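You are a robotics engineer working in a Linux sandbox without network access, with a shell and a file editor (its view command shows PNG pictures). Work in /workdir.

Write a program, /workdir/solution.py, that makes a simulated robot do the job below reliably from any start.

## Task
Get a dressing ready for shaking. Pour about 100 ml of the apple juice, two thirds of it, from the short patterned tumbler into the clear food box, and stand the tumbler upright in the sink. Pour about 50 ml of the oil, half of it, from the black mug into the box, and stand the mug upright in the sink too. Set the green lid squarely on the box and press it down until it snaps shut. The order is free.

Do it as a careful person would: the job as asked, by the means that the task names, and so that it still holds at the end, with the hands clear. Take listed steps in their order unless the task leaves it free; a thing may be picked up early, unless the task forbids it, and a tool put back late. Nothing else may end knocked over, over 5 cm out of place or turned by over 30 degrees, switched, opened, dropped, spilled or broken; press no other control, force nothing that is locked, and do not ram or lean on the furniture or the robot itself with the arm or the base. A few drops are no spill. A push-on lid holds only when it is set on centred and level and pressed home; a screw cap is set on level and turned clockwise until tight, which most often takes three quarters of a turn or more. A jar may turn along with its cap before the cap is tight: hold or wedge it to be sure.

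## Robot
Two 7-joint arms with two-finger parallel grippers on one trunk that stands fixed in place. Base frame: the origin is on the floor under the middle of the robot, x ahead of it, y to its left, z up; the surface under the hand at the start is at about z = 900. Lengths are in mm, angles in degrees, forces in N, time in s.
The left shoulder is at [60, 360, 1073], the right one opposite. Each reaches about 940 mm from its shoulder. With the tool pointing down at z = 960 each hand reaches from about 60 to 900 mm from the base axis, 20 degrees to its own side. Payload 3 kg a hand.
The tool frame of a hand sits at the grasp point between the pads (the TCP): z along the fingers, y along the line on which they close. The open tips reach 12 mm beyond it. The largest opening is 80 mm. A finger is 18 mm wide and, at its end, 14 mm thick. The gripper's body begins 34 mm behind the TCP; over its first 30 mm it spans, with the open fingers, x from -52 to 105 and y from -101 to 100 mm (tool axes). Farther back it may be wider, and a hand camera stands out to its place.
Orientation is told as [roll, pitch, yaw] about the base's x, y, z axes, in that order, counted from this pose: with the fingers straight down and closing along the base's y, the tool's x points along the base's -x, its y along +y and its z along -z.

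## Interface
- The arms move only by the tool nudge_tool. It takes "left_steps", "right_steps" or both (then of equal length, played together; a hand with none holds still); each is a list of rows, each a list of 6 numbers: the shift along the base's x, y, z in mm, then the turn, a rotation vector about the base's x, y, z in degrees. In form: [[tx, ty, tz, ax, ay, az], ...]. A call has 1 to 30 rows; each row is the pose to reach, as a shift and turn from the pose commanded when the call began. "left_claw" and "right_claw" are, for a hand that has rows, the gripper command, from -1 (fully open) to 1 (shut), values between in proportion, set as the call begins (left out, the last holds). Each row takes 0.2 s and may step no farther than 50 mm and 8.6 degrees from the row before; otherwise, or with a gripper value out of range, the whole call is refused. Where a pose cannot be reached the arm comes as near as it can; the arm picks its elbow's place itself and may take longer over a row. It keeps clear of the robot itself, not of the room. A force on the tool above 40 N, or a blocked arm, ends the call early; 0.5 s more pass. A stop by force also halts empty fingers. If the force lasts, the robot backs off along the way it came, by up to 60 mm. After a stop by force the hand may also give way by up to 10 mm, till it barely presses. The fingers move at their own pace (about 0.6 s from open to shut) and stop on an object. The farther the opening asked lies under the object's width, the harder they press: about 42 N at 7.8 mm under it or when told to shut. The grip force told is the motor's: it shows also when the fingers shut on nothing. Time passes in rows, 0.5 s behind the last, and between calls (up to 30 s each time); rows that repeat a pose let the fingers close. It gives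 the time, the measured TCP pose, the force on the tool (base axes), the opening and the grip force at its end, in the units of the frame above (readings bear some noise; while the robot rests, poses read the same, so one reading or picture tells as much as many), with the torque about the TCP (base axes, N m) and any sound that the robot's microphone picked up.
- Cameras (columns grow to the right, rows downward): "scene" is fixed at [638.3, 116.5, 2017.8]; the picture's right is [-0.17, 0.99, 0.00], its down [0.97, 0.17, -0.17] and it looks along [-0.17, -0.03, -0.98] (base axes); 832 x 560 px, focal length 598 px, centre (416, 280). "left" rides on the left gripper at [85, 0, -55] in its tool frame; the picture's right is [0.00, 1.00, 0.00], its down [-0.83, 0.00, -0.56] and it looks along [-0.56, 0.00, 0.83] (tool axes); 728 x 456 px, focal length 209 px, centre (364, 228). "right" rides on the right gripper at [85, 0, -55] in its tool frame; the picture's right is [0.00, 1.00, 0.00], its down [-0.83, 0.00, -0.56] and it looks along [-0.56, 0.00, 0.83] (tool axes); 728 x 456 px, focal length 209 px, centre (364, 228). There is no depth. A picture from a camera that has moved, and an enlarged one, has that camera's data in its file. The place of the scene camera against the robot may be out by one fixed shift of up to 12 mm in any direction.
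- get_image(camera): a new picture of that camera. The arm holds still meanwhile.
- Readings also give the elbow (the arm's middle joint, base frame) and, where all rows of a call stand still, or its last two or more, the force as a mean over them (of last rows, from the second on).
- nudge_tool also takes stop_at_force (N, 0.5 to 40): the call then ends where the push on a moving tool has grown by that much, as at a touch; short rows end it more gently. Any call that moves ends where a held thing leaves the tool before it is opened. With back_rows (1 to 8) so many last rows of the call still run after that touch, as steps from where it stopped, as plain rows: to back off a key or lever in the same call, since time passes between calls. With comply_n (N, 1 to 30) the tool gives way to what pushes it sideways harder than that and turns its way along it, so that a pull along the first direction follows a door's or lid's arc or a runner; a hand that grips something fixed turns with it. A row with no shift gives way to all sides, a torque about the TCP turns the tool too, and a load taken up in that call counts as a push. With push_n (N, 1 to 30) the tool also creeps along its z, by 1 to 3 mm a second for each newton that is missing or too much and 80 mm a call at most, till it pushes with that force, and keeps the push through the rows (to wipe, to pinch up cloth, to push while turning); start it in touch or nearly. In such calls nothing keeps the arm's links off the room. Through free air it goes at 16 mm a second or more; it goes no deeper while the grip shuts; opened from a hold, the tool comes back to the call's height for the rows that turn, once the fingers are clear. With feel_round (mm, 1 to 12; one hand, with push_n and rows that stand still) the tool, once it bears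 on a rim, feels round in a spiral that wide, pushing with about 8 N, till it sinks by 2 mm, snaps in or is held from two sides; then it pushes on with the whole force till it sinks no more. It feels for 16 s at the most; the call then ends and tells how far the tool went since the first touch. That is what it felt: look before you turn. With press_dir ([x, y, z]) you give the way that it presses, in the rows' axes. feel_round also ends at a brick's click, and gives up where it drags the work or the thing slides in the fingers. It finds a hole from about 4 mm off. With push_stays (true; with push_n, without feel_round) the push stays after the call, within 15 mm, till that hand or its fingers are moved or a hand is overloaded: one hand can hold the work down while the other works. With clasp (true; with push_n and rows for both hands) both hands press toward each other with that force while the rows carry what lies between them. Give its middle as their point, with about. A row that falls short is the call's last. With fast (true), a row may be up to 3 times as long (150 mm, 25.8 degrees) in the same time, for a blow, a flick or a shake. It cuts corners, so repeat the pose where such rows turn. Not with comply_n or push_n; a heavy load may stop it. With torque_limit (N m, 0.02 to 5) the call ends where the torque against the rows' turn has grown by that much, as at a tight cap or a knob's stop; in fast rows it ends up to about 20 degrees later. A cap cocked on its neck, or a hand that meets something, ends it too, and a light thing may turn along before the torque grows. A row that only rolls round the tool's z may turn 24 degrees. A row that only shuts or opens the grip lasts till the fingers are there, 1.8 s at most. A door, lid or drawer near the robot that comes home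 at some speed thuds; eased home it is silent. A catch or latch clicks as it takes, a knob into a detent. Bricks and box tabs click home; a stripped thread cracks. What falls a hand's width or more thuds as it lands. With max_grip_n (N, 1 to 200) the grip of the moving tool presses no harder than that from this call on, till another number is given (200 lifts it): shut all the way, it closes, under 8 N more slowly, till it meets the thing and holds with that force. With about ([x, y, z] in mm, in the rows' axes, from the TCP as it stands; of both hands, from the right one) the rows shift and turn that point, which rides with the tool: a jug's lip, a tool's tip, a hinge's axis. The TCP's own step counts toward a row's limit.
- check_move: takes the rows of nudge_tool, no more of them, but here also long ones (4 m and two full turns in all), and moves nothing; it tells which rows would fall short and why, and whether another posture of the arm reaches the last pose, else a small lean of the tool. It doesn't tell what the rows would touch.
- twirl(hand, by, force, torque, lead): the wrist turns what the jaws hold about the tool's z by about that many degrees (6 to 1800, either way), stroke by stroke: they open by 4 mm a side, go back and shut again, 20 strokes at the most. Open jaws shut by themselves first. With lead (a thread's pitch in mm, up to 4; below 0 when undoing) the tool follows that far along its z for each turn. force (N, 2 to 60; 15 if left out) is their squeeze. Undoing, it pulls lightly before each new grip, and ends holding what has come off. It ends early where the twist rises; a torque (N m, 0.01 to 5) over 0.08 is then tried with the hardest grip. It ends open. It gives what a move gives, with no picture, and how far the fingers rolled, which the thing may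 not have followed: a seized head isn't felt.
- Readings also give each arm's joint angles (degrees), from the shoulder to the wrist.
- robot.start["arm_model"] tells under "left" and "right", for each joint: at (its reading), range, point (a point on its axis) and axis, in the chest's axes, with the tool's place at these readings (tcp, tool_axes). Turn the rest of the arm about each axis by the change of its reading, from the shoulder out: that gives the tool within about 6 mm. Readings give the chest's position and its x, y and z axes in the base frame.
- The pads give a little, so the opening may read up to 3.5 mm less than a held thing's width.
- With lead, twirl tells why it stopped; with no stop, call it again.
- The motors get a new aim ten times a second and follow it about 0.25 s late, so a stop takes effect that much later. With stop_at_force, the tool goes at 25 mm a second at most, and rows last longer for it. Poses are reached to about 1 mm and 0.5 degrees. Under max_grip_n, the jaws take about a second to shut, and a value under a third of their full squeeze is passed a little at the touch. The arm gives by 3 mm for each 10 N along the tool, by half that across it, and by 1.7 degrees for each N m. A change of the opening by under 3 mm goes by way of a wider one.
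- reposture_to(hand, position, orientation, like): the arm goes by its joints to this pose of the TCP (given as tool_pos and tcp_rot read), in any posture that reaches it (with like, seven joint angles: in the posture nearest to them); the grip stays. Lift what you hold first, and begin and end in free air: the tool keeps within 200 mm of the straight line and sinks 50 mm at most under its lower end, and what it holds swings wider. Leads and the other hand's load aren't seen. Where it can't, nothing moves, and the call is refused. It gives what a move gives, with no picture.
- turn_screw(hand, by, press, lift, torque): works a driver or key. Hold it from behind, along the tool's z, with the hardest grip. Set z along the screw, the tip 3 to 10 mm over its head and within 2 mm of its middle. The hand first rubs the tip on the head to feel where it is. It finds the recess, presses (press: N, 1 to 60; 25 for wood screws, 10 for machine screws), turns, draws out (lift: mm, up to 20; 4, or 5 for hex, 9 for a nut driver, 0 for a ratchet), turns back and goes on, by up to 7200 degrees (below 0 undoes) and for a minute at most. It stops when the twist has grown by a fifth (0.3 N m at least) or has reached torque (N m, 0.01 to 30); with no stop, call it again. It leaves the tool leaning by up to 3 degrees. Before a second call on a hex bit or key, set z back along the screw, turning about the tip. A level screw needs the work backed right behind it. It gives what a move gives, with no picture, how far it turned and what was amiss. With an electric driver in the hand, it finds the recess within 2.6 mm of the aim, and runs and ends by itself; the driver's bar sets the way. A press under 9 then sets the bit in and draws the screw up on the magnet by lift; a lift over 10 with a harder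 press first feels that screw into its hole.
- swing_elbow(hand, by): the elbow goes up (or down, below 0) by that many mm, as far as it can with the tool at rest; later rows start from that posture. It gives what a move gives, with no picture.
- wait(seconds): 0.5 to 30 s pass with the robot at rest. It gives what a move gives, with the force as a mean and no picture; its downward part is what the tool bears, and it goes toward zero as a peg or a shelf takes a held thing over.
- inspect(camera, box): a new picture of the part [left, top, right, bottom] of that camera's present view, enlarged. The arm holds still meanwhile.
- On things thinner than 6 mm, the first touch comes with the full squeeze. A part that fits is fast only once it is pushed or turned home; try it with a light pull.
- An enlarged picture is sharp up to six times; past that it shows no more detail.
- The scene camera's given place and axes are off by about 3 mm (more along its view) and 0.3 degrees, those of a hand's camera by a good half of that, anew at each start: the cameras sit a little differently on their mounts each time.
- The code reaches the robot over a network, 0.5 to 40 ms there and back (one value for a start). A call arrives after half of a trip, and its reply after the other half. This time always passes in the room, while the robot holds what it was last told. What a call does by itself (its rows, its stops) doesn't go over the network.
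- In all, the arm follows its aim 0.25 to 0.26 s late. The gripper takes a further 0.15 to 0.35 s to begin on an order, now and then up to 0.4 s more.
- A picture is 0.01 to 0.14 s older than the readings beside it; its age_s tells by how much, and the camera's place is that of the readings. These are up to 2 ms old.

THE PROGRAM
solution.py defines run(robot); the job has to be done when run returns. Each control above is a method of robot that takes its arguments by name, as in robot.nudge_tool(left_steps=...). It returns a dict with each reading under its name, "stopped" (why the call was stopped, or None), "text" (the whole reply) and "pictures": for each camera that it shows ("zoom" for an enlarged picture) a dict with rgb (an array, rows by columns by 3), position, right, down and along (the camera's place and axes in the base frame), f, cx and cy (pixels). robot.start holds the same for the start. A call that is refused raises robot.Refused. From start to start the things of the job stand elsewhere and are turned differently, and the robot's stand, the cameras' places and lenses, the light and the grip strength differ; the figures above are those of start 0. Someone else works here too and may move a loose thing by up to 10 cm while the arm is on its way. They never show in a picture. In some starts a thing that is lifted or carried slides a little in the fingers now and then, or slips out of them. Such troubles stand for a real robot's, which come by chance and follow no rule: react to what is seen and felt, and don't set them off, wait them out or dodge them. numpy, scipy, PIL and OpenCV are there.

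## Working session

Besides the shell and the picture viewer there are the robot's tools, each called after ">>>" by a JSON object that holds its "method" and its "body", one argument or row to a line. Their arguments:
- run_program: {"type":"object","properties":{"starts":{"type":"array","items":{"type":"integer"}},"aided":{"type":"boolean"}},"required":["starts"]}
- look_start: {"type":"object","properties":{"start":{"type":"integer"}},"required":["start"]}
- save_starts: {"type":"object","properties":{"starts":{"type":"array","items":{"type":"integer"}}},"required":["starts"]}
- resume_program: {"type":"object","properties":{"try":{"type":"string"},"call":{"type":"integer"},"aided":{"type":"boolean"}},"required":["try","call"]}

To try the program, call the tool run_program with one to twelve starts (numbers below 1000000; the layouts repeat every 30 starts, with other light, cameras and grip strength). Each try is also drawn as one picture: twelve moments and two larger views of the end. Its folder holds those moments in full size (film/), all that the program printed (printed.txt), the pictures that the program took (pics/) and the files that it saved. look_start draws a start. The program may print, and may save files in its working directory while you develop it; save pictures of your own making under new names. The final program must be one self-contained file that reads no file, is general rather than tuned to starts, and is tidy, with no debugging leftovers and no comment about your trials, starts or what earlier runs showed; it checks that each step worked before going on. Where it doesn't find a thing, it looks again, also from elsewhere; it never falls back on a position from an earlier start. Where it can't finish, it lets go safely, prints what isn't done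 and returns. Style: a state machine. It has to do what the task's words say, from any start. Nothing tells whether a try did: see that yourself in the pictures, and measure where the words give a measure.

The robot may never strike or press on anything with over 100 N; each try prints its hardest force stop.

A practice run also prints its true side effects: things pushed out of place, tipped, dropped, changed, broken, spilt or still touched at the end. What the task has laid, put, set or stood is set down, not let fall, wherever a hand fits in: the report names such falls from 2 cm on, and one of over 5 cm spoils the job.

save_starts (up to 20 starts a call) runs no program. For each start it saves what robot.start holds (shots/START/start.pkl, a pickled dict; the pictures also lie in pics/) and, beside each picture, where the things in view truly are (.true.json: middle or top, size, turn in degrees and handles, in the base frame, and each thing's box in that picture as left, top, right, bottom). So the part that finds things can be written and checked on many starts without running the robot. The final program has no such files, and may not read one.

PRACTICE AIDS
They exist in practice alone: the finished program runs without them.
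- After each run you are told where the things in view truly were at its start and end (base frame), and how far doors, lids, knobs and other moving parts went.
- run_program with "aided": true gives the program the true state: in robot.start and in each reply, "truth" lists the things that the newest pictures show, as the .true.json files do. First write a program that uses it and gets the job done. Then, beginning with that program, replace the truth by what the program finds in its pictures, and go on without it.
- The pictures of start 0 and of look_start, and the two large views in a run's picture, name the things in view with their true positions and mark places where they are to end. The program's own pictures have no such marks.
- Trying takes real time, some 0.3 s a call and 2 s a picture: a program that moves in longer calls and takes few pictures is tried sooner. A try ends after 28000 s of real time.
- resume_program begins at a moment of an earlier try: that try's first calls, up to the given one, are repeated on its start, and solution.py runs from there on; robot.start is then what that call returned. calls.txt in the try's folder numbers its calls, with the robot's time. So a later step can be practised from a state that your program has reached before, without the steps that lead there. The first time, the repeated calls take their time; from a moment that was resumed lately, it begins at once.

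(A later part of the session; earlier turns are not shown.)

```bash
cd /workdir; ls; ls src dev; wc -l src/*; cat src/a_geom.py
```

```text
__pycache__
dev
pics
runs
shots
solution.py
src
start0
dev:
base.py
kin.py
m.png
m2.png
mont.py
mp.py
plan_test.py
slides.py
t.py
table.py

src:
a_geom.py
c_plan.py
dbg.py
x_aided1.py
x_aided2.py
x_aided3.py
  109 src/a_geom.py
  382 src/c_plan.py
    6 src/dbg.py
   89 src/x_aided1.py
   93 src/x_aided2.py
   88 src/x_aided3.py
  767 total
"""Pour juice and oil into the food box, stand both cups in the sink and snap the lid on.

The left hand pinches each cup by its rim and pours by weight; the right hand watches the
box and sets the lid. Lengths are in mm, angles in degrees, forces in N.
"""
from dataclasses import dataclass, field

import cv2
import numpy as np
from scipy.optimize import least_squares
from scipy.spatial.transform import Rotation

COUNTER = 900.0
SINK_FLOOR = COUNTER - 150.0
BOX_TOP = COUNTER + 61.0
LID_TOP = COUNTER + 21.0
GRAMS_PER_N = 1000 / 9.81
FINGERS_DOWN = np.diag([-1.0, 1.0, -1.0])
UP = np.array([0.0, 0.0, 1.0])


@dataclass(frozen=True)
class Cup:
    name: str
    radius: float  # at the rim
    height: float
    taper: float  # lean of the wall
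    depth: float  # of the pinch under the rim
    dose: float  # grams to pour
    tilt: float  # at which the dose has run out
    grams_per_degree: float
    sink_side: int  # the half of the sink that it goes to


TUMBLER = Cup("tumbler", 41.0, 93.0, 5.0, 23.0, 104.0, 70.0, 4.7, -1)
MUG = Cup("mug", 40.0, 82.0, 0.0, 29.0, 46.0, 71.3, 4.0, 1)


class Trouble(Exception):
    """A step did not work."""


# ---------------------------------------------------------------------------------- geometry
# A pose is [x, y, z, yaw, lean x, lean y]: fingers down, leaned about a level axis, then yawed.

def wrap(angle, period=360.0):
    return (angle + period / 2) % period - period / 2


def heading(angle):
    return np.array([np.cos(np.radians(angle)), np.sin(np.radians(angle)), 0.0])


def bearing(vector):
    return np.degrees(np.arctan2(vector[1], vector[0]))


def turn(rotation_vector):
    return Rotation.from_rotvec(np.radians(rotation_vector)).as_matrix()


def turn_between(start, end):
    return np.degrees(Rotation.from_matrix(end @ np.swapaxes(start, -1, -2)).as_rotvec())


def axes_of(poses):
    poses = np.asarray(poses, float)
    flat = poses.reshape(-1, 6)
    lean = np.c_[flat[:, 4:], np.zeros(len(flat))]
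    axes = turn(flat[:, 3:4] * UP) @ turn(lean) @ FINGERS_DOWN
    return axes.reshape(poses.shape[:-1] + (3, 3))


def pose_of(position, axes, near_yaw):
    rotation = axes @ FINGERS_DOWN
    yaw = bearing((rotation[0, 0] + rotation[1, 1], rotation[1, 0] - rotation[0, 1]))
    lean = turn_between(np.eye(3), turn(-yaw * UP) @ rotation)
    return np.r_[position, near_yaw + wrap(yaw - near_yaw), lean[:2]]


def at_height(pose, z):
    return np.r_[pose[:2], z, pose[3:]]


def shifted(pose, shift):
    return np.r_[pose[:3] + shift, pose[3:]]


def ring(radius, z, count=12):
    return np.array([radius * heading(a) + z * UP for a in np.arange(count) * 360 / count])


@dataclass
class Place:
    """Where a thing stands: its middle and its turn (long side, or handle)."""
    xy: np.ndarray
    yaw: float = 0.0

    def point(self, along=0.0, across=0.0, z=0.0):
        return np.r_[self.xy, z] + along * heading(self.yaw) + across * heading(self.yaw + 90)

    def gap(self, points, half, corner):
        """Level distance of points from a rounded rectangle standing here; below 0 inside."""
        offset = points[..., :2] - self.xy
        a = np.abs(offset @ heading(self.yaw)[:2]) - half[0] + corner
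        b = np.abs(offset @ heading(self.yaw + 90)[:2]) - half[1] + corner
        return np.hypot(np.maximum(a, 0), np.maximum(b, 0)) + np.minimum(np.maximum(a, b), 0) - corner
```

```bash
cd /workdir; cat src/c_plan.py
```

```text
# ---------------------------------------------------------------------------------- planning

# What each kind of thing fills: (shift along, half length, half width, corner radius, height).
SOLIDS = {
    "tumbler": [(0, 42, 42, 42, 94)],
    "mug": [(0, 41, 41, 41, 83), (55, 20, 8, 5, 78)],
    "box": [(0, 81, 45, 22, 61)],
    "lid": [(0, 85, 49, 24, 27)],
    "bottle": [(0, 30, 30, 30, 135), (0, 23, 23, 23, 150), (0, 16, 16, 16, 208)],
    "glass": [(0, 43, 43, 43, 130)],
    "drainer": [(0, 170, 145, 20, 100)],
    "sink": [(185, 100, 200, 10, 380)],  # the tap hangs over its back
}

# Spheres [x, y, z, radius] that cover the gripper and wrist, in the tool frame.
HAND_SPHERES = np.array(
    [(0, y, z, 21) for y in np.linspace(-82, 82, 9) for z in (-54, -82)]
    + [(0, y, -105, 32) for y in (-60, -30, 0, 30, 60)]
    + [(0, y, z, 11) for y in (-20, 20) for z in (2, -22)]
    + [(-36, 0, -62, 20), (91, 8, -66, 20), (91, -8, -66, 20), (58, 0, -86, 15)]
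    + [(0, 0, z, 46) for z in (-140, -175, -210, -245)], float)


class Room:
    """The things found so far, and how near a set of spheres comes to them."""

    def __init__(self):
        self.places = {}

    def clearance(self, spheres, ignore=()):
        points, z = spheres[..., :3], spheres[..., 2]
        nearest = z - COUNTER
        if "sink" in self.places:
            inside = np.maximum(-self.places["sink"].gap(points, (165, 205), 50), 0)
            nearest = np.where(inside > 0, np.hypot(inside, np.maximum(nearest, 0)), nearest)
        for name, place in self.places.items():
            if name in ignore:
                continue
            sunk = "sink" in self.places and name != "sink" and self.in_sink(place)
            foot = SINK_FLOOR if sunk else COUNTER
            for along, length, width, corner, height in SOLIDS[name.split()[0]]:
                side = Place(place.point(along)[:2], place.yaw).gap(points, (length, width), corner)
                above = z - foot - height
                outside = np.hypot(np.maximum(side, 0), np.maximum(above, 0))
                nearest = np.minimum(nearest, outside + np.minimum(np.maximum(side, above), 0))
        return (nearest - spheres[..., 3]).min(-1)

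    def in_sink(self, place):
        return self.places["sink"].gap(place.xy, (165, 205), 50) < 0


class Kinematics:
    """Predicts the postures that an arm takes along paths, for many paths at once."""

    def __init__(self, model, chest):
        self.rest = np.radians(model["at"])
        self.limits = np.radians(model["range"])
        self.points = np.array(model["point"]) + chest
        self.axes = np.array(model["axis"]) / np.linalg.norm(model["axis"], axis=1)[:, None]
        self.tcp = np.array(model["tcp"]) + chest
        self.tool = np.array(model["tool_axes"]).T
        self.cross = np.array([np.cross(np.eye(3), axis) for axis in self.axes])

    def forward(self, joints):
        change = (joints - self.rest)[..., None, None]
        steps = np.eye(3) + np.sin(change) * self.cross + (1 - np.cos(change)) * (self.cross @ self.cross)
        rotation, shift = np.tile(np.eye(3), (len(joints), 1, 1)), 0.0
        points, axes = [], []
        for k in range(7):
            points.append(rotation @ self.points[k] + shift)
            axes.append(rotation @ self.axes[k])
            rotation = rotation @ steps[:, k]
            shift = points[k] - rotation @ self.points[k]
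        return rotation @ self.tcp + shift, rotation @ self.tool, np.stack(points, 1), np.stack(axes, 1)

    def step(self, joints, position, tool_axes):
        """The least joint motion to a pose: new joints, their ease in degrees, forearm spheres."""
        for _ in range(3):
            tcp, tool, points, axes = self.forward(joints)
            jacobian = np.concatenate([np.cross(axes, tcp[:, None] - points) / 1000, axes], 2)
            error = np.c_[(position - tcp) / 1000, np.radians(turn_between(tool, tool_axes))]
            square = jacobian.transpose(0, 2, 1) @ jacobian
            move = jacobian @ np.linalg.solve(square + 1e-4 * np.eye(6), error[..., None])
            joints = joints + np.clip(move[..., 0], -0.4, 0.4)
        to_limit = np.degrees(np.minimum(joints - self.limits[:, 0], self.limits[:, 1] - joints)).min(1)
        to_singular = 400 * np.sqrt(np.maximum(np.linalg.eigvalsh(square)[:, 0], 0)) - 8
        ease = np.minimum(to_limit, to_singular) - 1000 * np.linalg.norm(error, axis=1)
        wrist, side = points[:, 5], axes[:, 5]
        inward = -np.sign(self.points[0, 1]) * side
        centres = [wrist + (points[:, 3] - wrist) * part for part in (0, 0.3, 0.6, 1)]
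        centres += [wrist + 65 * inward, wrist + 55 * inward - 100 * axes[:, 4] * np.sign(
            np.sum(axes[:, 4] * (wrist - points[:, 3]), 1))[:, None]]
        centres = np.stack(centres, 1)
        return joints, ease, np.concatenate([centres, np.full(centres.shape[:2] + (1,), 60.0)], 2)


def rate_paths(arm, room, paths, load=None, ignore=(), joints=None, steps=8):
    """Clearance and ease of each leg of each path (a list of poses), and the joints at its end.

    load holds spheres in the tool frame for what the hand carries, one set for each path.
    """
    paths = np.asarray(paths, float)
    count = len(paths)
    body = np.tile(HAND_SPHERES, (count, 1, 1))
    if load is not None:
        body = np.concatenate([body, np.broadcast_to(load, (count,) + np.shape(load)[-2:])], 1)
    joints = np.broadcast_to(arm.joints if joints is None else joints, (count, 7))
    clearance, ease = np.full((2, count, paths.shape[1] - 1), np.inf)
    for leg in range(paths.shape[1] - 1):
        for part in np.arange(1, steps + 1) / steps:
            poses = paths[:, leg] + part * (paths[:, leg + 1] - paths[:, leg])
            axes = axes_of(poses)
            joints, easy, forearm = arm.kinematics.step(joints, poses[:, :3], axes)
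            spheres = body.copy()
            spheres[..., :3] = body[..., :3] @ axes.transpose(0, 2, 1) + poses[:, None, :3]
            clear = room.clearance(np.concatenate([spheres, forearm], 1), ignore)
            clearance[:, leg] = np.minimum(clearance[:, leg], clear)
            ease[:, leg] = np.minimum(ease[:, leg], easy)
    return clearance, ease, joints


def merit(clearance, ease, wanted=25.0):
    """About 0 for a roomy path that is easy to follow; below -3 where it touches or jams."""
    tight = np.maximum(1 - clearance / wanted, 0) ** 2
    hard = np.maximum(1 - ease / 25.0, 0) ** 2
    return -3 * (tight.max(-1) + hard.max(-1)) - 0.2 * (tight.mean(-1) + hard.mean(-1))


def routes(start, end, lift=0.0):
    """Ways from one pose to another: up, across (straight or bowed toward the robot) and down."""
    ways = []
    for z in (1060, 1110, 1160, 1215):
        first, last = at_height(start, max(z, start[2] + lift)), at_height(end, max(z, end[2]))
        for bow in (0, 110):
            middle = shifted((first + last) / 2, (-bow, 0, 0))
            ways.append([start, first, middle, last, end])
    return np.array(ways)


def length_of(paths):
    legs = np.diff(paths, axis=-2)
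    return (np.linalg.norm(legs[..., :3], axis=-1) + 2 * np.linalg.norm(legs[..., 3:], axis=-1)).sum(-1)


@dataclass
class Hold:
    """A pinch on a cup's rim, told for the upright cup from the middle of the rim."""
    cup: Cup
    side: float  # bearing of the pinch
    tcp: np.ndarray
    axes: np.ndarray
    handle: float

    @classmethod
    def pinch(cls, cup, place, side, sense, lean):
        out = heading(side)
        closing = sense * out
        axes = np.c_[np.cross(closing, -UP), closing, -UP]
        axes = turn(np.cross(UP, out) * cup.taper) @ axes @ turn([0, lean, 0])
        return cls(cup, side, out * (cup.radius - 2 - cup.depth * np.tan(np.radians(cup.taper))) - cup.depth * UP, axes, place.yaw)

    def spheres(self):
        cup = self.cup
        foot = cup.radius - cup.height * np.tan(np.radians(cup.taper))
        spheres = [np.c_[ring(foot - 6, 6 - cup.height), np.full(12, 6)],
                   np.c_[ring(cup.radius - 8, -8), np.full(12, 9)],
                   [(0, 0, -cup.height / 2, cup.radius - 2)]]
        if cup is MUG:
            spheres.append([np.r_[heading(self.handle) * 60 - z * UP, 15] for z in (22, 52)])
        spheres = np.vstack(spheres)
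        spheres[:, :3] = (spheres[:, :3] - self.tcp) @ self.axes
        return spheres

    def standing(self, arm, xy, foot, spin=0.0):
        """The pose of the tool when the cup stands at xy."""
        rotation = turn(spin * UP)
        return arm.pose_for(np.r_[xy, foot + self.cup.height] + rotation @ self.tcp, rotation @ self.axes)


@dataclass
class Pour:
    """Tipping a held cup along the box, so that all that runs down its wall lands in the box too."""
    hold: Hold
    box: Place
    toward: float  # bearing of the stream
    lip_aside: float  # of the lip from the point opposite the pinch

    READY, STEEPEST = 25.0, 78.0

    def poses(self, arm, tilts):
        cup, lip_side = self.hold.cup, self.hold.side + 180 + self.lip_aside
        poses = []
        for tilt in tilts:
            rotation = turn(np.cross(UP, heading(self.toward)) * tilt) @ turn((self.toward - lip_side) * UP)
            height = BOX_TOP + 26 + cup.height * np.cos(np.radians(min(tilt + cup.taper, 76)))
            lip = np.r_[self.box.xy, height] + 28 * heading(self.toward)
            position = lip + rotation @ (self.hold.tcp - cup.radius * heading(lip_side))
            axes = rotation @ self.hold.axes
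            poses.append(pose_of(position, axes, poses[-1][3]) if poses else arm.pose_for(position, axes))
        return np.array(poses)


def pour_options(hold, box):
    options = []
    for toward in box.yaw + np.array([0, 180, -18, 18, 162, 198]):
        for aside in (-45, 45):
            if hold.cup is not MUG or abs(wrap(hold.side + 180 + aside - hold.handle)) >= 70:
                options.append(Pour(hold, box, toward, aside))
    return options


def pour_cost(pour):
    return abs(wrap(pour.toward - pour.box.yaw, 180)) / 60


def plan_pinch(arm, room, cup):
    """The pinch that is clear of the neighbours and lets the arm pour afterwards."""
    place, box = room.places[cup.name], room.places["box"]
    if cup is MUG:
        sides, leans = place.yaw + np.array([-110, -90, -70, -55, 55, 70, 90, 110]), (0,)
    else:
        sides, leans = np.arange(0, 360, 5), (0, 9, 17)
    holds = [Hold.pinch(cup, place, side, sense, lean) for side in sides for sense in (-1, 1) for lean in leans]
    grips = np.array([hold.standing(arm, place.xy, COUNTER) for hold in holds])
    paths = [[at_height(arm.pose, 1150), at_height(grip, 1150), grip] for grip in grips]
    clearance, ease, joints = rate_paths(arm, room, paths, ignore=[cup.name], steps=12)
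    scores = merit(clearance[:, 1:], ease[:, 1:], 18.0) - 0.002 * np.abs(grips[:, 5])
    best = np.argsort(-scores)[:16]
    cases = [(k, pour) for k in best for pour in pour_options(holds[k], box)]
    paths = []
    for k, pour in cases:
        tipping = pour.poses(arm, (Pour.READY, 50, Pour.STEEPEST))
        paths.append([grips[k], at_height(grips[k], 1120), at_height(tipping[0], 1120), *tipping])
    index = [k for k, _ in cases]
    clearance, ease, _ = rate_paths(arm, room, paths, np.array([holds[k].spheres() for k in index]),
                                    [cup.name], joints[index])
    totals = 1.5 * scores[index] + merit(clearance[:, 2:], ease[:, 2:], 18.0)
    totals -= [pour_cost(pour) for _, pour in cases]
    choice = index[np.argmax(totals)]
    log("pinch", cup.name, holds[choice].side, grips[choice], scores[choice], scores.max(), totals.max())
    if scores[choice] < -3:
        raise Trouble(f"no room to take the {cup.name}")
    return holds[choice]


def plan_pour(arm, room, hold):
    """The best way to tip the held cup over the box, and the route there."""
    cases, paths = [], []
    for pour in pour_options(hold, room.places["box"]):
        tipping = pour.poses(arm, (Pour.READY, 50, Pour.STEEPEST))
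        for route in routes(arm.pose, tipping[0]):
            cases.append(pour)
            paths.append([*route, *tipping[1:]])
    paths = np.array(paths)
    clearance, ease, _ = rate_paths(arm, room, paths, hold.spheres(), [hold.cup.name], steps=10)
    clearance[:, 3:] += 15  # the cup is meant to come near the box
    scores = merit(clearance, ease, 35.0) - length_of(paths) / 4000 - [pour_cost(pour) for pour in cases]
    k = np.argmax(scores)
    log("pour", cases[k].toward, cases[k].lip_aside, scores[k], clearance[k], ease[k], paths[k, 2])
    if clearance[k].min() < 3 or ease[k].min() < 0:
        raise Trouble("no way to tip the cup over the box")
    return cases[k], paths[k, 1:5]


def plan_set_down(arm, room, hold):
    """A spot in the front of the sink, off the drain and with room for the hand, and the route there."""
    sink = room.places["sink"]
    spots, paths = [], []
    for along, across in ((-65, 85), (-75, 65), (-50, 105)):
        spot = sink.point(along, across * hold.cup.sink_side)[:2]
        for spin in range(0, 360, 20):
            end = hold.standing(arm, spot, SINK_FLOOR, spin)
            above = at_height(end, COUNTER + hold.cup.height + 40)
            for route in routes(arm.pose, above, lift=25):
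                spots.append(Place(spot, hold.handle + spin))
                paths.append([*route, end])
    paths = np.array(paths)
    clearance, ease, _ = rate_paths(arm, room, paths, hold.spheres(), [hold.cup.name])
    clearance[:, 0] += 15
    scores = merit(clearance, ease, 35.0) - length_of(paths) / 4000
    k = np.argmax(scores)
    log("set", spots[k], scores[k], clearance[k], ease[k], paths[k, 2], paths[k, -1])
    if clearance[k].min() < 3 or ease[k].min() < 0:
        raise Trouble("no way into the sink")
    return spots[k], paths[k, 1:]


# ------------------------------------------------------------------------------------ motion

class Arm:
    """One arm: keeps track of its commanded pose and moves it smoothly."""

    def __init__(self, robot, name):
        self.robot, self.name = robot, name
        self.kinematics = Kinematics(robot.start["arm_model"][name], np.array(robot.start["chest position"]))
        self.side = 1 if name == "left" else -1
        self.reply = robot.start
        self.pose = self.measured()

    def read(self, key):
        return np.array(self.reply[f"{self.name}_{key}"], float)

    @property
    def joints(self):
        return np.radians(self.read("joint angles"))

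    @property
    def width(self):
        return float(self.read("grip_width"))

    def pose_for(self, position, axes):
        """The pose, with its yaw wound so that the last joint stays in its range."""
        return pose_of(position, axes, bearing(position - self.kinematics.points[0]) - 45 * self.side)

    def measured(self, near_yaw=None):
        axes = Rotation.from_euler("xyz", self.read("tcp_rot"), degrees=True).as_matrix() @ FINGERS_DOWN
        if near_yaw is None:
            return self.pose_for(self.read("tool_pos"), axes)
        return pose_of(self.read("tool_pos"), axes, near_yaw)

    def play(self, poses, opening=None, **options):
        """Runs poses as rows. Returns why the robot stopped early, or None."""
        for first in range(0, len(poses), 30):
            chunk = np.array(poses[first:first + 30])
            rows = np.c_[chunk[:, :3] - self.pose[:3], turn_between(axes_of(self.pose), axes_of(chunk))]
            arguments = {f"{self.name}_steps": rows.tolist(), **options}
            if opening is not None:
                arguments[f"{self.name}_claw"] = 1 - opening / 40
            self.reply = self.robot.nudge_tool(**arguments)
            self.pose = chunk[-1]
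            reached = self.measured(self.pose[3])
            astray = np.linalg.norm(reached[:3] - self.pose[:3]) > 6 or np.abs(reached - self.pose)[3:].max() > 3
            stopped = self.reply["stopped"]
            if not stopped and (astray or "out of reach" in self.reply["text"]):
                stopped = "fell short"
            note(self, stopped)
            if stopped:
                self.pose = reached
                return stopped
        return None

    def rows_to(self, goals, speed, spin):
        """Rows through the goals, setting off and arriving gently. Speeds are per second."""
        keys = np.vstack([self.pose, goals])
        legs = np.diff(keys, axis=0)
        times = np.maximum(np.linalg.norm(legs[:, :3], axis=1) / speed,
                           (np.abs(legs[:, 3]) + np.linalg.norm(legs[:, 4:], axis=1)) / spin)
        clock = np.r_[0, np.cumsum(times + 1e-6)]
        count = int(np.ceil(clock[-1] / 0.2)) + 2
        pace = np.minimum(np.minimum(np.arange(1, count + 1), np.arange(count, 0, -1)) / 3, 1)
        moments = np.cumsum(pace) / pace.sum() * clock[-1]
        return np.stack([np.interp(moments, clock, column) for column in keys.T], 1)

    def move(self, goals, speed=230.0, spin=40.0, opening=None):
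        rows = self.rows_to(goals, speed, spin)
        calls = int(np.ceil(len(rows) / 26))
        for stage in np.array_split(rows, calls):
            stopped = self.play(rows if calls == 1 else self.rows_to(stage, speed, spin), opening)
            if stopped:
                raise Trouble(f"the {self.name} hand stopped on its way: {stopped}")

    def feel(self, goal, force, step=5.0):
        """Goes slowly toward the goal. Returns whether it touched something on the way."""
        stopped = self.play(self.rows_to([goal], step * 5, 10.0), stop_at_force=force)
        return stopped is not None

    def grip(self, opening):
        self.play([self.pose] * 5, opening)

    def weigh(self, seconds):
        """The grams that the hand bears."""
        self.reply = self.robot.wait(seconds=seconds)
        return -self.read("mean force")[2] * GRAMS_PER_N

    def travel(self, room, goal, load=None, ignore=(), opening=None, speed=230.0):
        """Moves to the goal by the roomiest route."""
        ways = routes(self.pose, goal)
        clearance, ease, _ = rate_paths(self, room, ways, load, ignore)
        best = np.argmax(merit(clearance[:, 1:-1], ease, 40.0) - length_of(ways) / 4000)
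        self.move(ways[best, 1:], speed, opening=opening)
```

```bash
cd /workdir; cat src/x_aided1.py; cat src/dbg.py; cat solution.py | tail -80
```

```text
import pickle,time
NAMES={'patterned tumbler':'tumbler','mug':'mug','food box':'box','lid':'lid','sink bowl':'sink','beer bottle':'bottle','dish drainer':'drainer'}
class Job:
    def __init__(s,robot):
        s.robot=robot; s.left=Arm(robot,'left'); s.right=Arm(robot,'right'); s.room=Room(); s.T={}; s.held=None; s.take(robot.start); s.n=0
    def take(s,r,tag=''):
        for x in r['truth']:
            n=NAMES.get(x['name'])
            c=np.array(x.get('centre',x.get('top')),float)
            if x['name']=='tall glass':
                if not any(np.linalg.norm(p.xy-c[:2])<20 for k,p in s.room.places.items() if k.startswith('glass')): s.room.places[f'glass {len(s.room.places)}']=Place(c[:2])
            if n is None: continue
            if n in s.T and n!=s.held and (np.linalg.norm(c-s.T[n]['c'])>2 or abs(x['yaw']-s.T[n]['yaw'])>2): log('  moved',tag,n,s.T[n]['c'],'->',c,x['yaw'],'tilt',x.get('tilt'))
            s.T[n]=dict(x,c=c)
            if n=='sink': s.room.places[n]=Place(c[:2]); continue
            if c[2]>1010 or (n in('tumbler','mug') and c[2]>950): continue
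            s.room.places[n]=Place(c[:2]-(17*heading(x['yaw'])[:2] if n=='mug' else 0),x['yaw'])
    def pic(s,cam,tag,box=None):
        r=s.robot.get_image(camera=cam) if box is None else s.robot.inspect(camera=cam,box=box)
        p=r['pictures'][cam if box is None else 'zoom']; s.n+=1; r.update({k:v for a in (s.left,s.right) for k,v in a.reply.items() if k.startswith(a.name)})
        pickle.dump(dict(p,truth=r['truth'],reply={k:v for k,v in r.items() if k.startswith(('left','right','time'))}),open(f'{s.n:02d}_{tag}.pkl','wb')); s.take(r,tag)
        if s.held: log('    ',tag,s.held,s.T[s.held]['c'],s.T[s.held]['yaw'],s.T[s.held]['tilt'])
    def cup(s,cup):
        L=s.left; room=s.room
        for attempt in range(3):
            hold=plan_pinch(L,room,cup); xy=room.places[cup.name].xy.copy(); g=hold.standing(L,xy,COUNTER)
            L.move([at_height(L.pose,1150),at_height(g,1150)],opening=24); s.pic('left',cup.name+'_hover')
            if np.linalg.norm(room.places[cup.name].xy-xy)>2: continue
            L.move([at_height(g,g[2]+50)],speed=120); s.pic('left',cup.name+'_near')
            if np.linalg.norm(room.places[cup.name].xy-xy)>2: continue
            break
        log('touch',L.feel(g,6)); s.held=cup.name; L.grip(0); log('width',L.width)
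        L.move([at_height(g,g[2]+25)],speed=80); s.pic('left',cup.name+'_up')
        del room.places[cup.name]
        full=L.weigh(20); log('full',full,L.width,L.read('torque'))
        L.move([at_height(g,1120)],speed=120)
        for attempt in range(3):
            box=room.places['box']
            pour,route=plan_pour(L,room,hold); L.move(route,speed=150,spin=30); s.pic('right',cup.name+'_ready',[182,70,546,298]); s.pic('left',cup.name+'_ready')
            if np.linalg.norm(room.places['box'].xy-box.xy)<3: break
        log('ready',L.weigh(10),L.width,L.read('joint angles'),s.T[cup.name]['tilt'])
        for tilt in (cup.tilt-4,cup.tilt):
            t0=time.time()
            up=pour.poses(L,np.r_[np.arange(30,tilt-14,6),np.arange(tilt-14,tilt+.1,3.5)])
            up[:,3]=L.pose[3]+wrap(up[:,3]-L.pose[3])
            L.play(list(up)+[up[-1]]*8); s.pic('right',cup.name+'_pour',[182,70,546,298]); log('true tilt',tilt,s.T[cup.name]['tilt'])
            dn=pour.poses(L,np.linspace(tilt,25,8)[1:]); dn[:,3]=L.pose[3]+wrap(dn[:,3]-L.pose[3])
            L.play(dn); L.weigh(1)
            log('poured',full-L.weigh(10),L.width,'t',L.reply['time'])
        spot,route=plan_set_down(L,room,hold)
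        L.move([*route[:-1],shifted(route[-1],20*UP)],speed=150,spin=35); s.pic('left',cup.name+'_low')
        log('floor',L.feel(shifted(route[-1],-15*UP),3,step=3),L.pose,route[-1]); L.grip(24)
        L.move([shifted(L.pose,40*UP)],speed=80); L.move([at_height(L.pose,1060)]); s.pic('left',cup.name+'_left')
    def lid(s):
        R=s.right; room=s.room
        s.left.travel(room,np.array([450,400,1200,0,0,0.]))
        for attempt in range(3):
            lid=room.places['lid']; yaw=wrap(lid.yaw-90,180)+90
            axes=turn([2.7,0,0])@turn([0,-4,0])@turn(yaw*UP)@FINGERS_DOWN
            g=R.pose_for(np.r_[lid.xy,925]+42*heading(yaw+90),axes)
            R.travel(room,at_height(g,1060),opening=22); s.pic('right','lid_hover')
            if np.linalg.norm(room.places['lid'].xy-lid.xy)>2: continue
            R.move([at_height(g,960)]); s.pic('right','lid_near')
            if np.linalg.norm(room.places['lid'].xy-lid.xy)>2: continue
            break
        s.held='lid'; log('lid touch',R.feel(at_height(g,915),2,step=2),R.pose); R.move([shifted(R.pose,-2.5*UP)]); R.grip(0); log('lid width',R.width,R.read('wrist_force'))
        R.move([at_height(R.pose,1040)],speed=100); s.pic('right','lid_up'); log('lid',s.T['lid'],R.width)
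        rel=s.T['lid']['c']-R.pose[:3]
        for attempt in range(3):
            box=room.places['box']; spin=wrap(box.yaw-s.T['lid']['yaw'],180) if attempt==0 else spin+wrap(box.yaw-oldyaw,180); oldyaw=box.yaw
            Q=turn(spin*UP)@turn([-2.7,0,0])
            e=R.pose_for(np.r_[box.xy,961]-Q@rel,Q@axes)
            R.move([at_height(e,1040)],speed=120); s.pic('right','lid_over')
            if np.linalg.norm(room.places['box'].xy-box.xy)>2: continue
            R.move([shifted(e,15*UP)],speed=80); s.pic('right','lid_low')
            if np.linalg.norm(room.places['box'].xy-box.xy)>2: continue
            break
        log('seat',R.feel(shifted(e,-8*UP),2,step=2),R.pose,e); R.grip(24); R.move([shifted(R.pose,90*UP)],speed=100); s.pic('right','lid_set')
        p=R.pose_for(np.r_[box.xy,990],turn(e[3]*UP)@FINGERS_DOWN)
        R.move([shifted(p,50*UP),p],opening=0)
        log('press',R.feel(at_height(p,965),14,step=1.5),R.pose,R.read('wrist_force')); R.move([at_height(R.pose,1120)]); s.pic('right','lid_done')
def run(robot):
    j=Job(robot); j.pic('scene','scene')
    j.right.move([np.array([440,-280,1240,0,0,15.])]); j.pic('right','R1')
    j.left.move([np.array([570,90,1240,0,0,0.])]); j.pic('left','L2')
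    j.right.move([np.array([400,-540,1180,80,0,-35.])]); j.pic('right','watch')
    for step in (lambda:j.cup(TUMBLER),lambda:j.cup(MUG),j.lid):
        try: step()
        except Trouble as e: print('TROUBLE',e); return
np.set_printoptions(precision=1, suppress=True, linewidth=200)
def log(*a):
    print(*[round(float(x),2) if isinstance(x,(float,np.floating)) else x for x in a])
def note(arm, stopped):
    ex=[l for l in arm.reply['text'].split('\n') if not l.startswith(('left_','right_','chest','time','stopped in')) and 'joints allow' not in l]
    if ex or stopped: print('  NOTE t',arm.reply['time'],ex,stopped and stopped[:70],arm.read('tool_pos'))
    def path(s,h,poses,claw=None,**kw):
        for i in range(0, len(poses), 30):
            pc, Rc = s.cmd[h]
            rows = [list(map(float, np.r_[q-pc, vr(Q @ Rc.T)])) for q, Q in poses[i:i+30]]
            a = {h+'_steps': rows}
            if claw is not None: a[h+'_claw'] = claw
            s.last = s.r.nudge_tool(**a, **kw)
            s.cmd[h] = poses[i:i+30][-1]
            ex=[l for l in s.last['text'].split('\n') if not l.startswith(('left_','right_','chest','time','stopped in')) and 'joints allow' not in l]
            if ex: print('NOTE',ex)
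            pm,Rm=s.pose(h)
            if not s.last['stopped'] and (np.linalg.norm(pm-s.cmd[h][0])>6 or np.linalg.norm(vr(Rm@s.cmd[h][1].T))>1.5):
                print('SHORT',pm,s.cmd[h][0],vr(Rm@s.cmd[h][1].T),s.last[h+'_joint angles']); s.sync(h)
            if s.last['stopped']:
                print('STOP', s.last['stopped'][:90]); s.sync(h); break
        return s.last
    def pic(s, cam, name, box=None):
        r = s.r.get_image(camera=cam) if box is None else s.r.inspect(camera=cam, box=[int(b) for b in box])
        p = r['pictures'][cam if box is None else 'zoom']
        cv2.imwrite(name+'.png', p['rgb'][..., ::-1]); pickle.dump(p, open(name+'.pkl', 'wb'))
        return p
def proj(p, X):
    d = np.asarray(X, float)-p['position']; z = d @ p['along']
    return np.stack([p['cx']+p['f']*(d @ p['right'])/z, p['cy']+p['f']*(d @ p['down'])/z], -1)
def truth(r):
    t=r['truth']
    if isinstance(t,dict): t=t.get('things',t)
    return {x['name']:x for x in t}
def zoom_at(b, cam, X, half, name):
    p = b.r.get_image(camera=cam)['pictures'][cam]
    u = proj(p, X); h = half*p['f']/np.linalg.norm(np.array(X)-p['position'])
    H,W=p['rgb'].shape[:2]
    return b.pic(cam, name, [max(0,u[0]-h*1.3), max(0,u[1]-h), min(W,u[0]+h*1.3), min(H,u[1]+h)])
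def show(b,h,tag):
    r=b.last
    print(tag, 't',r['time'], r[h+'_tool_pos'], r[h+'_tcp_rot'], 'F',r.get(h+'_mean force',r[h+'_wrist_force']), 'w',r[h+'_grip_width'], r[h+'_grip_force'], [l for l in r['text'].split('\n') if 'sound' in l or 'heard' in l])
def tr(b,cam,names):
    r=b.r.get_image(camera=cam); T=truth(r)
    for n in names:
        if n in T: print('   ',n,T[n]['centre'],T[n]['yaw'],T[n]['tilt'],T[n]['foot_top_z'])
    return T
def circ(c,r,z,n=90):
    a=np.linspace(0,2*np.pi,n); return np.c_[c[0]+r*np.cos(a),c[1]+r*np.sin(a),np.full(n,z)]
def draw(im,p,X,col=(0,255,0),s=1):
    for u in proj(p,X)*s:
        if np.all(np.abs(u)<1e4): cv2.circle(im,(int(u[0]),int(u[1])),1,col,-1)
def gam(p,g=.6): return np.ascontiguousarray((255*(p['rgb'][...,::-1]/255.)**g).astype(np.uint8))
def ortho(p,c,z,half,res,g=.6):
    u,v=np.meshgrid(np.arange(-half,half,res),np.arange(-half,half,res))
    X=np.stack([c[0]+v,c[1]+u,np.full(u.shape,float(z))],-1); m=proj(p,X).astype(np.float32)
    return cv2.remap(gam(p,g),m[...,0]-.5,m[...,1]-.5,cv2.INTER_LINEAR)
def grid(im,half,res,st=50):
    for g in np.arange(-(half//st)*st,half,st):
        k=int((g+half)/res); cv2.line(im,(k,0),(k,im.shape[0]),(0,160,0),1); cv2.line(im,(0,k),(im.shape[1],k),(0,160,0),1); cv2.putText(im,str(int(g)),(k,12),0,.4,(0,0,255))
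    return im
def U(a): return np.array([np.cos(np.radians(a)),np.sin(np.radians(a)),0])
def grasp(phi,s,beta,roll,r,z):
    u=U(phi); zz=np.array([0,0,-1.]); y=s*u; R=np.c_[np.cross(y,zz),y,zz]
    return u*r+[0,0,z],rv(np.cross([0,0,1],u)*roll)@R@rv([0,beta,0])
def run(robot):
    import contextlib
    with open('log.txt','w') as f, contextlib.redirect_stdout(f): run2(robot)
def run2(robot):
    b=Bot(robot); h='right'
    u=U(18); v=U(108); box=np.array([466,-68,0.])
    def st(tag):
        T=truth(robot.get_image(camera='right')); t=T['lid']; print('TRUTH',tag,t['centre'],t['yaw'],t['tilt'],t['foot_top_z'],T.get('food box',{}).get('centre'),T.get('food box',{}).get('tilt'),b.last['right_grip_width'],b.last['right_tool_pos'])
        if 'food box' in T: box[:2]=T['food box']['centre'][:2]
    R=rv([0,0,18])@rv([-1,0,0])@R0
    for da,dv in [(0,0),(3,0),(0,3),(0,-3),(-3,0),(3,3)]:
        b.go(h,box+v*120+[0,0,1030],R); st('before')
        p=box+v*(43+dv)+u*(2+da)
        b.go(h,p+[0,0,1005],R); b.go(h,p+[0,0,970],R,step=2,stop_at_force=3)
        print('TOUCH',da,dv,b.last['right_tool_pos'])
        t0=b.last['time']
        r=robot.nudge_tool(right_steps=[[0]*6]*3,push_n=5,feel_round=5); b.last=r; b.sync(h)
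        m=np.array(b.last['right_tool_pos'])-box
        print('FEEL along %.1f across %.1f z %.1f'%(m@u,m@v,m[2]),r['time']-t0,[l for l in r['text'].split('\n') if not l.startswith(('left_','right_','chest','time'))]); st('after')
        b.go(h,b.cmd[h][0]*[1,1,0]+[0,0,1005],R,step=5,stop_at_force=4)
        if b.last['stopped']: st('stuck'); break
```

```bash
cd /workdir; head -40 dev/base.py; cat dev/mp.py; ls runs | tail -30; ls runs/018_start16 runs/014_start0; cat runs/014_start0/calls.txt | tail -30 | cut -c1-150
```

```text
import numpy as np, cv2, pickle, time
from scipy.spatial.transform import Rotation as Rot
R0 = np.diag([-1.0, 1.0, -1.0])
def rpy2R(rpy): return Rot.from_euler('xyz', rpy, degrees=True).as_matrix() @ R0
def R2rpy(R): return Rot.from_matrix(R @ R0).as_euler('xyz', degrees=True)
def rv(v): return Rot.from_rotvec(np.radians(v)).as_matrix()
def vr(R): return np.degrees(Rot.from_matrix(R).as_rotvec())
class Bot:
    def __init__(s, robot):
        s.r = robot; s.last = robot.start
        s.cmd = {h: (np.array(s.last[h+'_tool_pos'], float), rpy2R(s.last[h+'_tcp_rot'])) for h in ('left','right')}
    def pose(s, h): return np.array(s.last[h+'_tool_pos'], float), rpy2R(s.last[h+'_tcp_rot'])
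    def sync(s,h): s.cmd[h]=s.pose(h)
    def go(s, h, p=None, R=None, step=40, astep=7, claw=None, hold=0, **kw):
        p0, Rr = s.cmd[h]
        p = p0 if p is None else np.array(p, float); R = Rr if R is None else R
        w = vr(R @ Rr.T)
        n = max(1, int(np.ceil(max(np.linalg.norm(p-p0)/step, np.linalg.norm(w)/astep))))
        poses = [(p0+(p-p0)*k/n, rv(w*k/n) @ Rr) for k in range(1, n+1)]
        poses += [poses[-1]]*hold
        return s.path(h, poses, claw, **kw)
    def path(s,h,poses,claw=None,**kw):
        for i in range(0, len(poses), 30):
            pc, Rc = s.cmd[h]
            rows = [list(map(float, np.r_[q-pc, vr(Q @ Rc.T)])) for q, Q in poses[i:i+30]]
            a = {h+'_steps': rows}
            if claw is not None: a[h+'_claw'] = claw
            s.last = s.r.nudge_tool(**a, **kw)
            s.cmd[h] = poses[i:i+30][-1]
            ex=[l for l in s.last['text'].split('\n') if not l.startswith(('left_','right_','chest','time','stopped in')) and 'joints allow' not in l]
            if ex: print('NOTE',ex)
            pm,Rm=s.pose(h)
            if not s.last['stopped'] and (np.linalg.norm(pm-s.cmd[h][0])>6 or np.linalg.norm(vr(Rm@s.cmd[h][1].T))>1.5):
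                print('SHORT',pm,s.cmd[h][0],vr(Rm@s.cmd[h][1].T),s.last[h+'_joint angles']); s.sync(h)
            if s.last['stopped']:
                print('STOP', s.last['stopped'][:90]); s.sync(h); break
        return s.last
    def pic(s, cam, name, box=None):
        r = s.r.get_image(camera=cam) if box is None else s.r.inspect(camera=cam, box=[int(b) for b in box])
        p = r['pictures'][cam if box is None else 'zoom']
import sys,pickle,numpy as np,cv2
out,cols,w,g=sys.argv[1],int(sys.argv[2]),int(sys.argv[3]),float(sys.argv[4])
ims=[]
for f in sys.argv[5:]:
    a=pickle.load(open(f,'rb'))['rgb'][...,::-1]; a=(255*(a/255.)**g).astype(np.uint8)
    a=cv2.resize(a,(w,w*456//728),interpolation=cv2.INTER_AREA); cv2.putText(a,f.split('start')[-1][:-4],(3,14),0,.5,(0,255,255)); ims.append(a)
while len(ims)%cols: ims.append(ims[0]*0)
cv2.imwrite(out,np.vstack([np.hstack(ims[i:i+cols]) for i in range(0,len(ims),cols)]))
012_start8
012_start9
013_start0
013_start1
013_start2
013_start3
014_start0
014_start1
014_start2
014_start3
015_start4
015_start5
015_start6
015_start7
016_start4
017_start4
018_start10
018_start11
018_start12
018_start13
018_start14
018_start15
018_start16
018_start17
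018_start4
018_start7
018_start8
018_start9
019_start16
020_start16
runs/014_start0:
01_scene.pkl
02_R1.pkl
03_L2.pkl
04_watch.pkl
05_tumbler_hover.pkl
06_tumbler_near.pkl
07_tumbler_up.pkl
08_tumbler_ready.pkl
09_tumbler_ready.pkl
10_tumbler_pour.pkl
11_tumbler_pour.pkl
12_tumbler_low.pkl
13_tumbler_left.pkl
14_mug_hover.pkl
15_mug_near.pkl
16_mug_up.pkl
17_mug_ready.pkl
18_mug_ready.pkl
19_mug_pour.pkl
20_mug_pour.pkl
21_mug_low.pkl
22_mug_left.pkl
23_lid_hover.pkl
24_lid_near.pkl
25_lid_up.pkl
26_lid_over.pkl
27_lid_low.pkl
28_lid_set.pkl
29_lid_done.pkl
calls.txt
film
film.png
pics
printed.txt
solution.py

runs/018_start16:
01_scene.pkl
02_R1.pkl
03_L2.pkl
04_watch.pkl
05_tumbler_hover.pkl
06_tumbler_near.pkl
07_tumbler_up.pkl
08_tumbler_high.pkl
09_tumbler_ready.pkl
10_tumbler_tilt.pkl
11_tumbler_low.pkl
12_tumbler_left.pkl
13_mug_hover.pkl
14_mug_near.pkl
15_mug_up.pkl
16_mug_high.pkl
17_mug_ready.pkl
18_mug_tilt.pkl
19_mug_low.pkl
20_mug_left.pkl
21_lid_hover.pkl
22_lid_near.pkl
23_lid_up.pkl
24_lid_over.pkl
25_lid_low.pkl
26_lid_set.pkl
27_lid_done.pkl
calls.txt
film
film.png
log.txt
pics
printed.txt
solution.py
65 208.6 s nudge_tool
66 213.3 s nudge_tool
67 213.3 s get_image
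68 215.6 s nudge_tool
69 217.5 s nudge_tool
70 219.0 s nudge_tool
71 220.9 s nudge_tool
72 220.9 s get_image
73 224.9 s nudge_tool
74 227.1 s nudge_tool
75 227.1 s get_image
76 228.6 s nudge_tool
77 228.6 s get_image
78 232.8 s nudge_tool
79 233.9 s nudge_tool
80 235.8 s nudge_tool
81 237.9 s nudge_tool
82 237.9 s get_image
83 240.8 s nudge_tool
84 240.8 s get_image
85 242.6 s nudge_tool
86 242.6 s get_image
87 244.0 s nudge_tool
88 245.9 s nudge_tool
89 247.8 s nudge_tool
90 247.8 s get_image
91 249.3 s nudge_tool
92 253.1 s nudge_tool
93 254.8 s nudge_tool
94 254.8 s get_image
```

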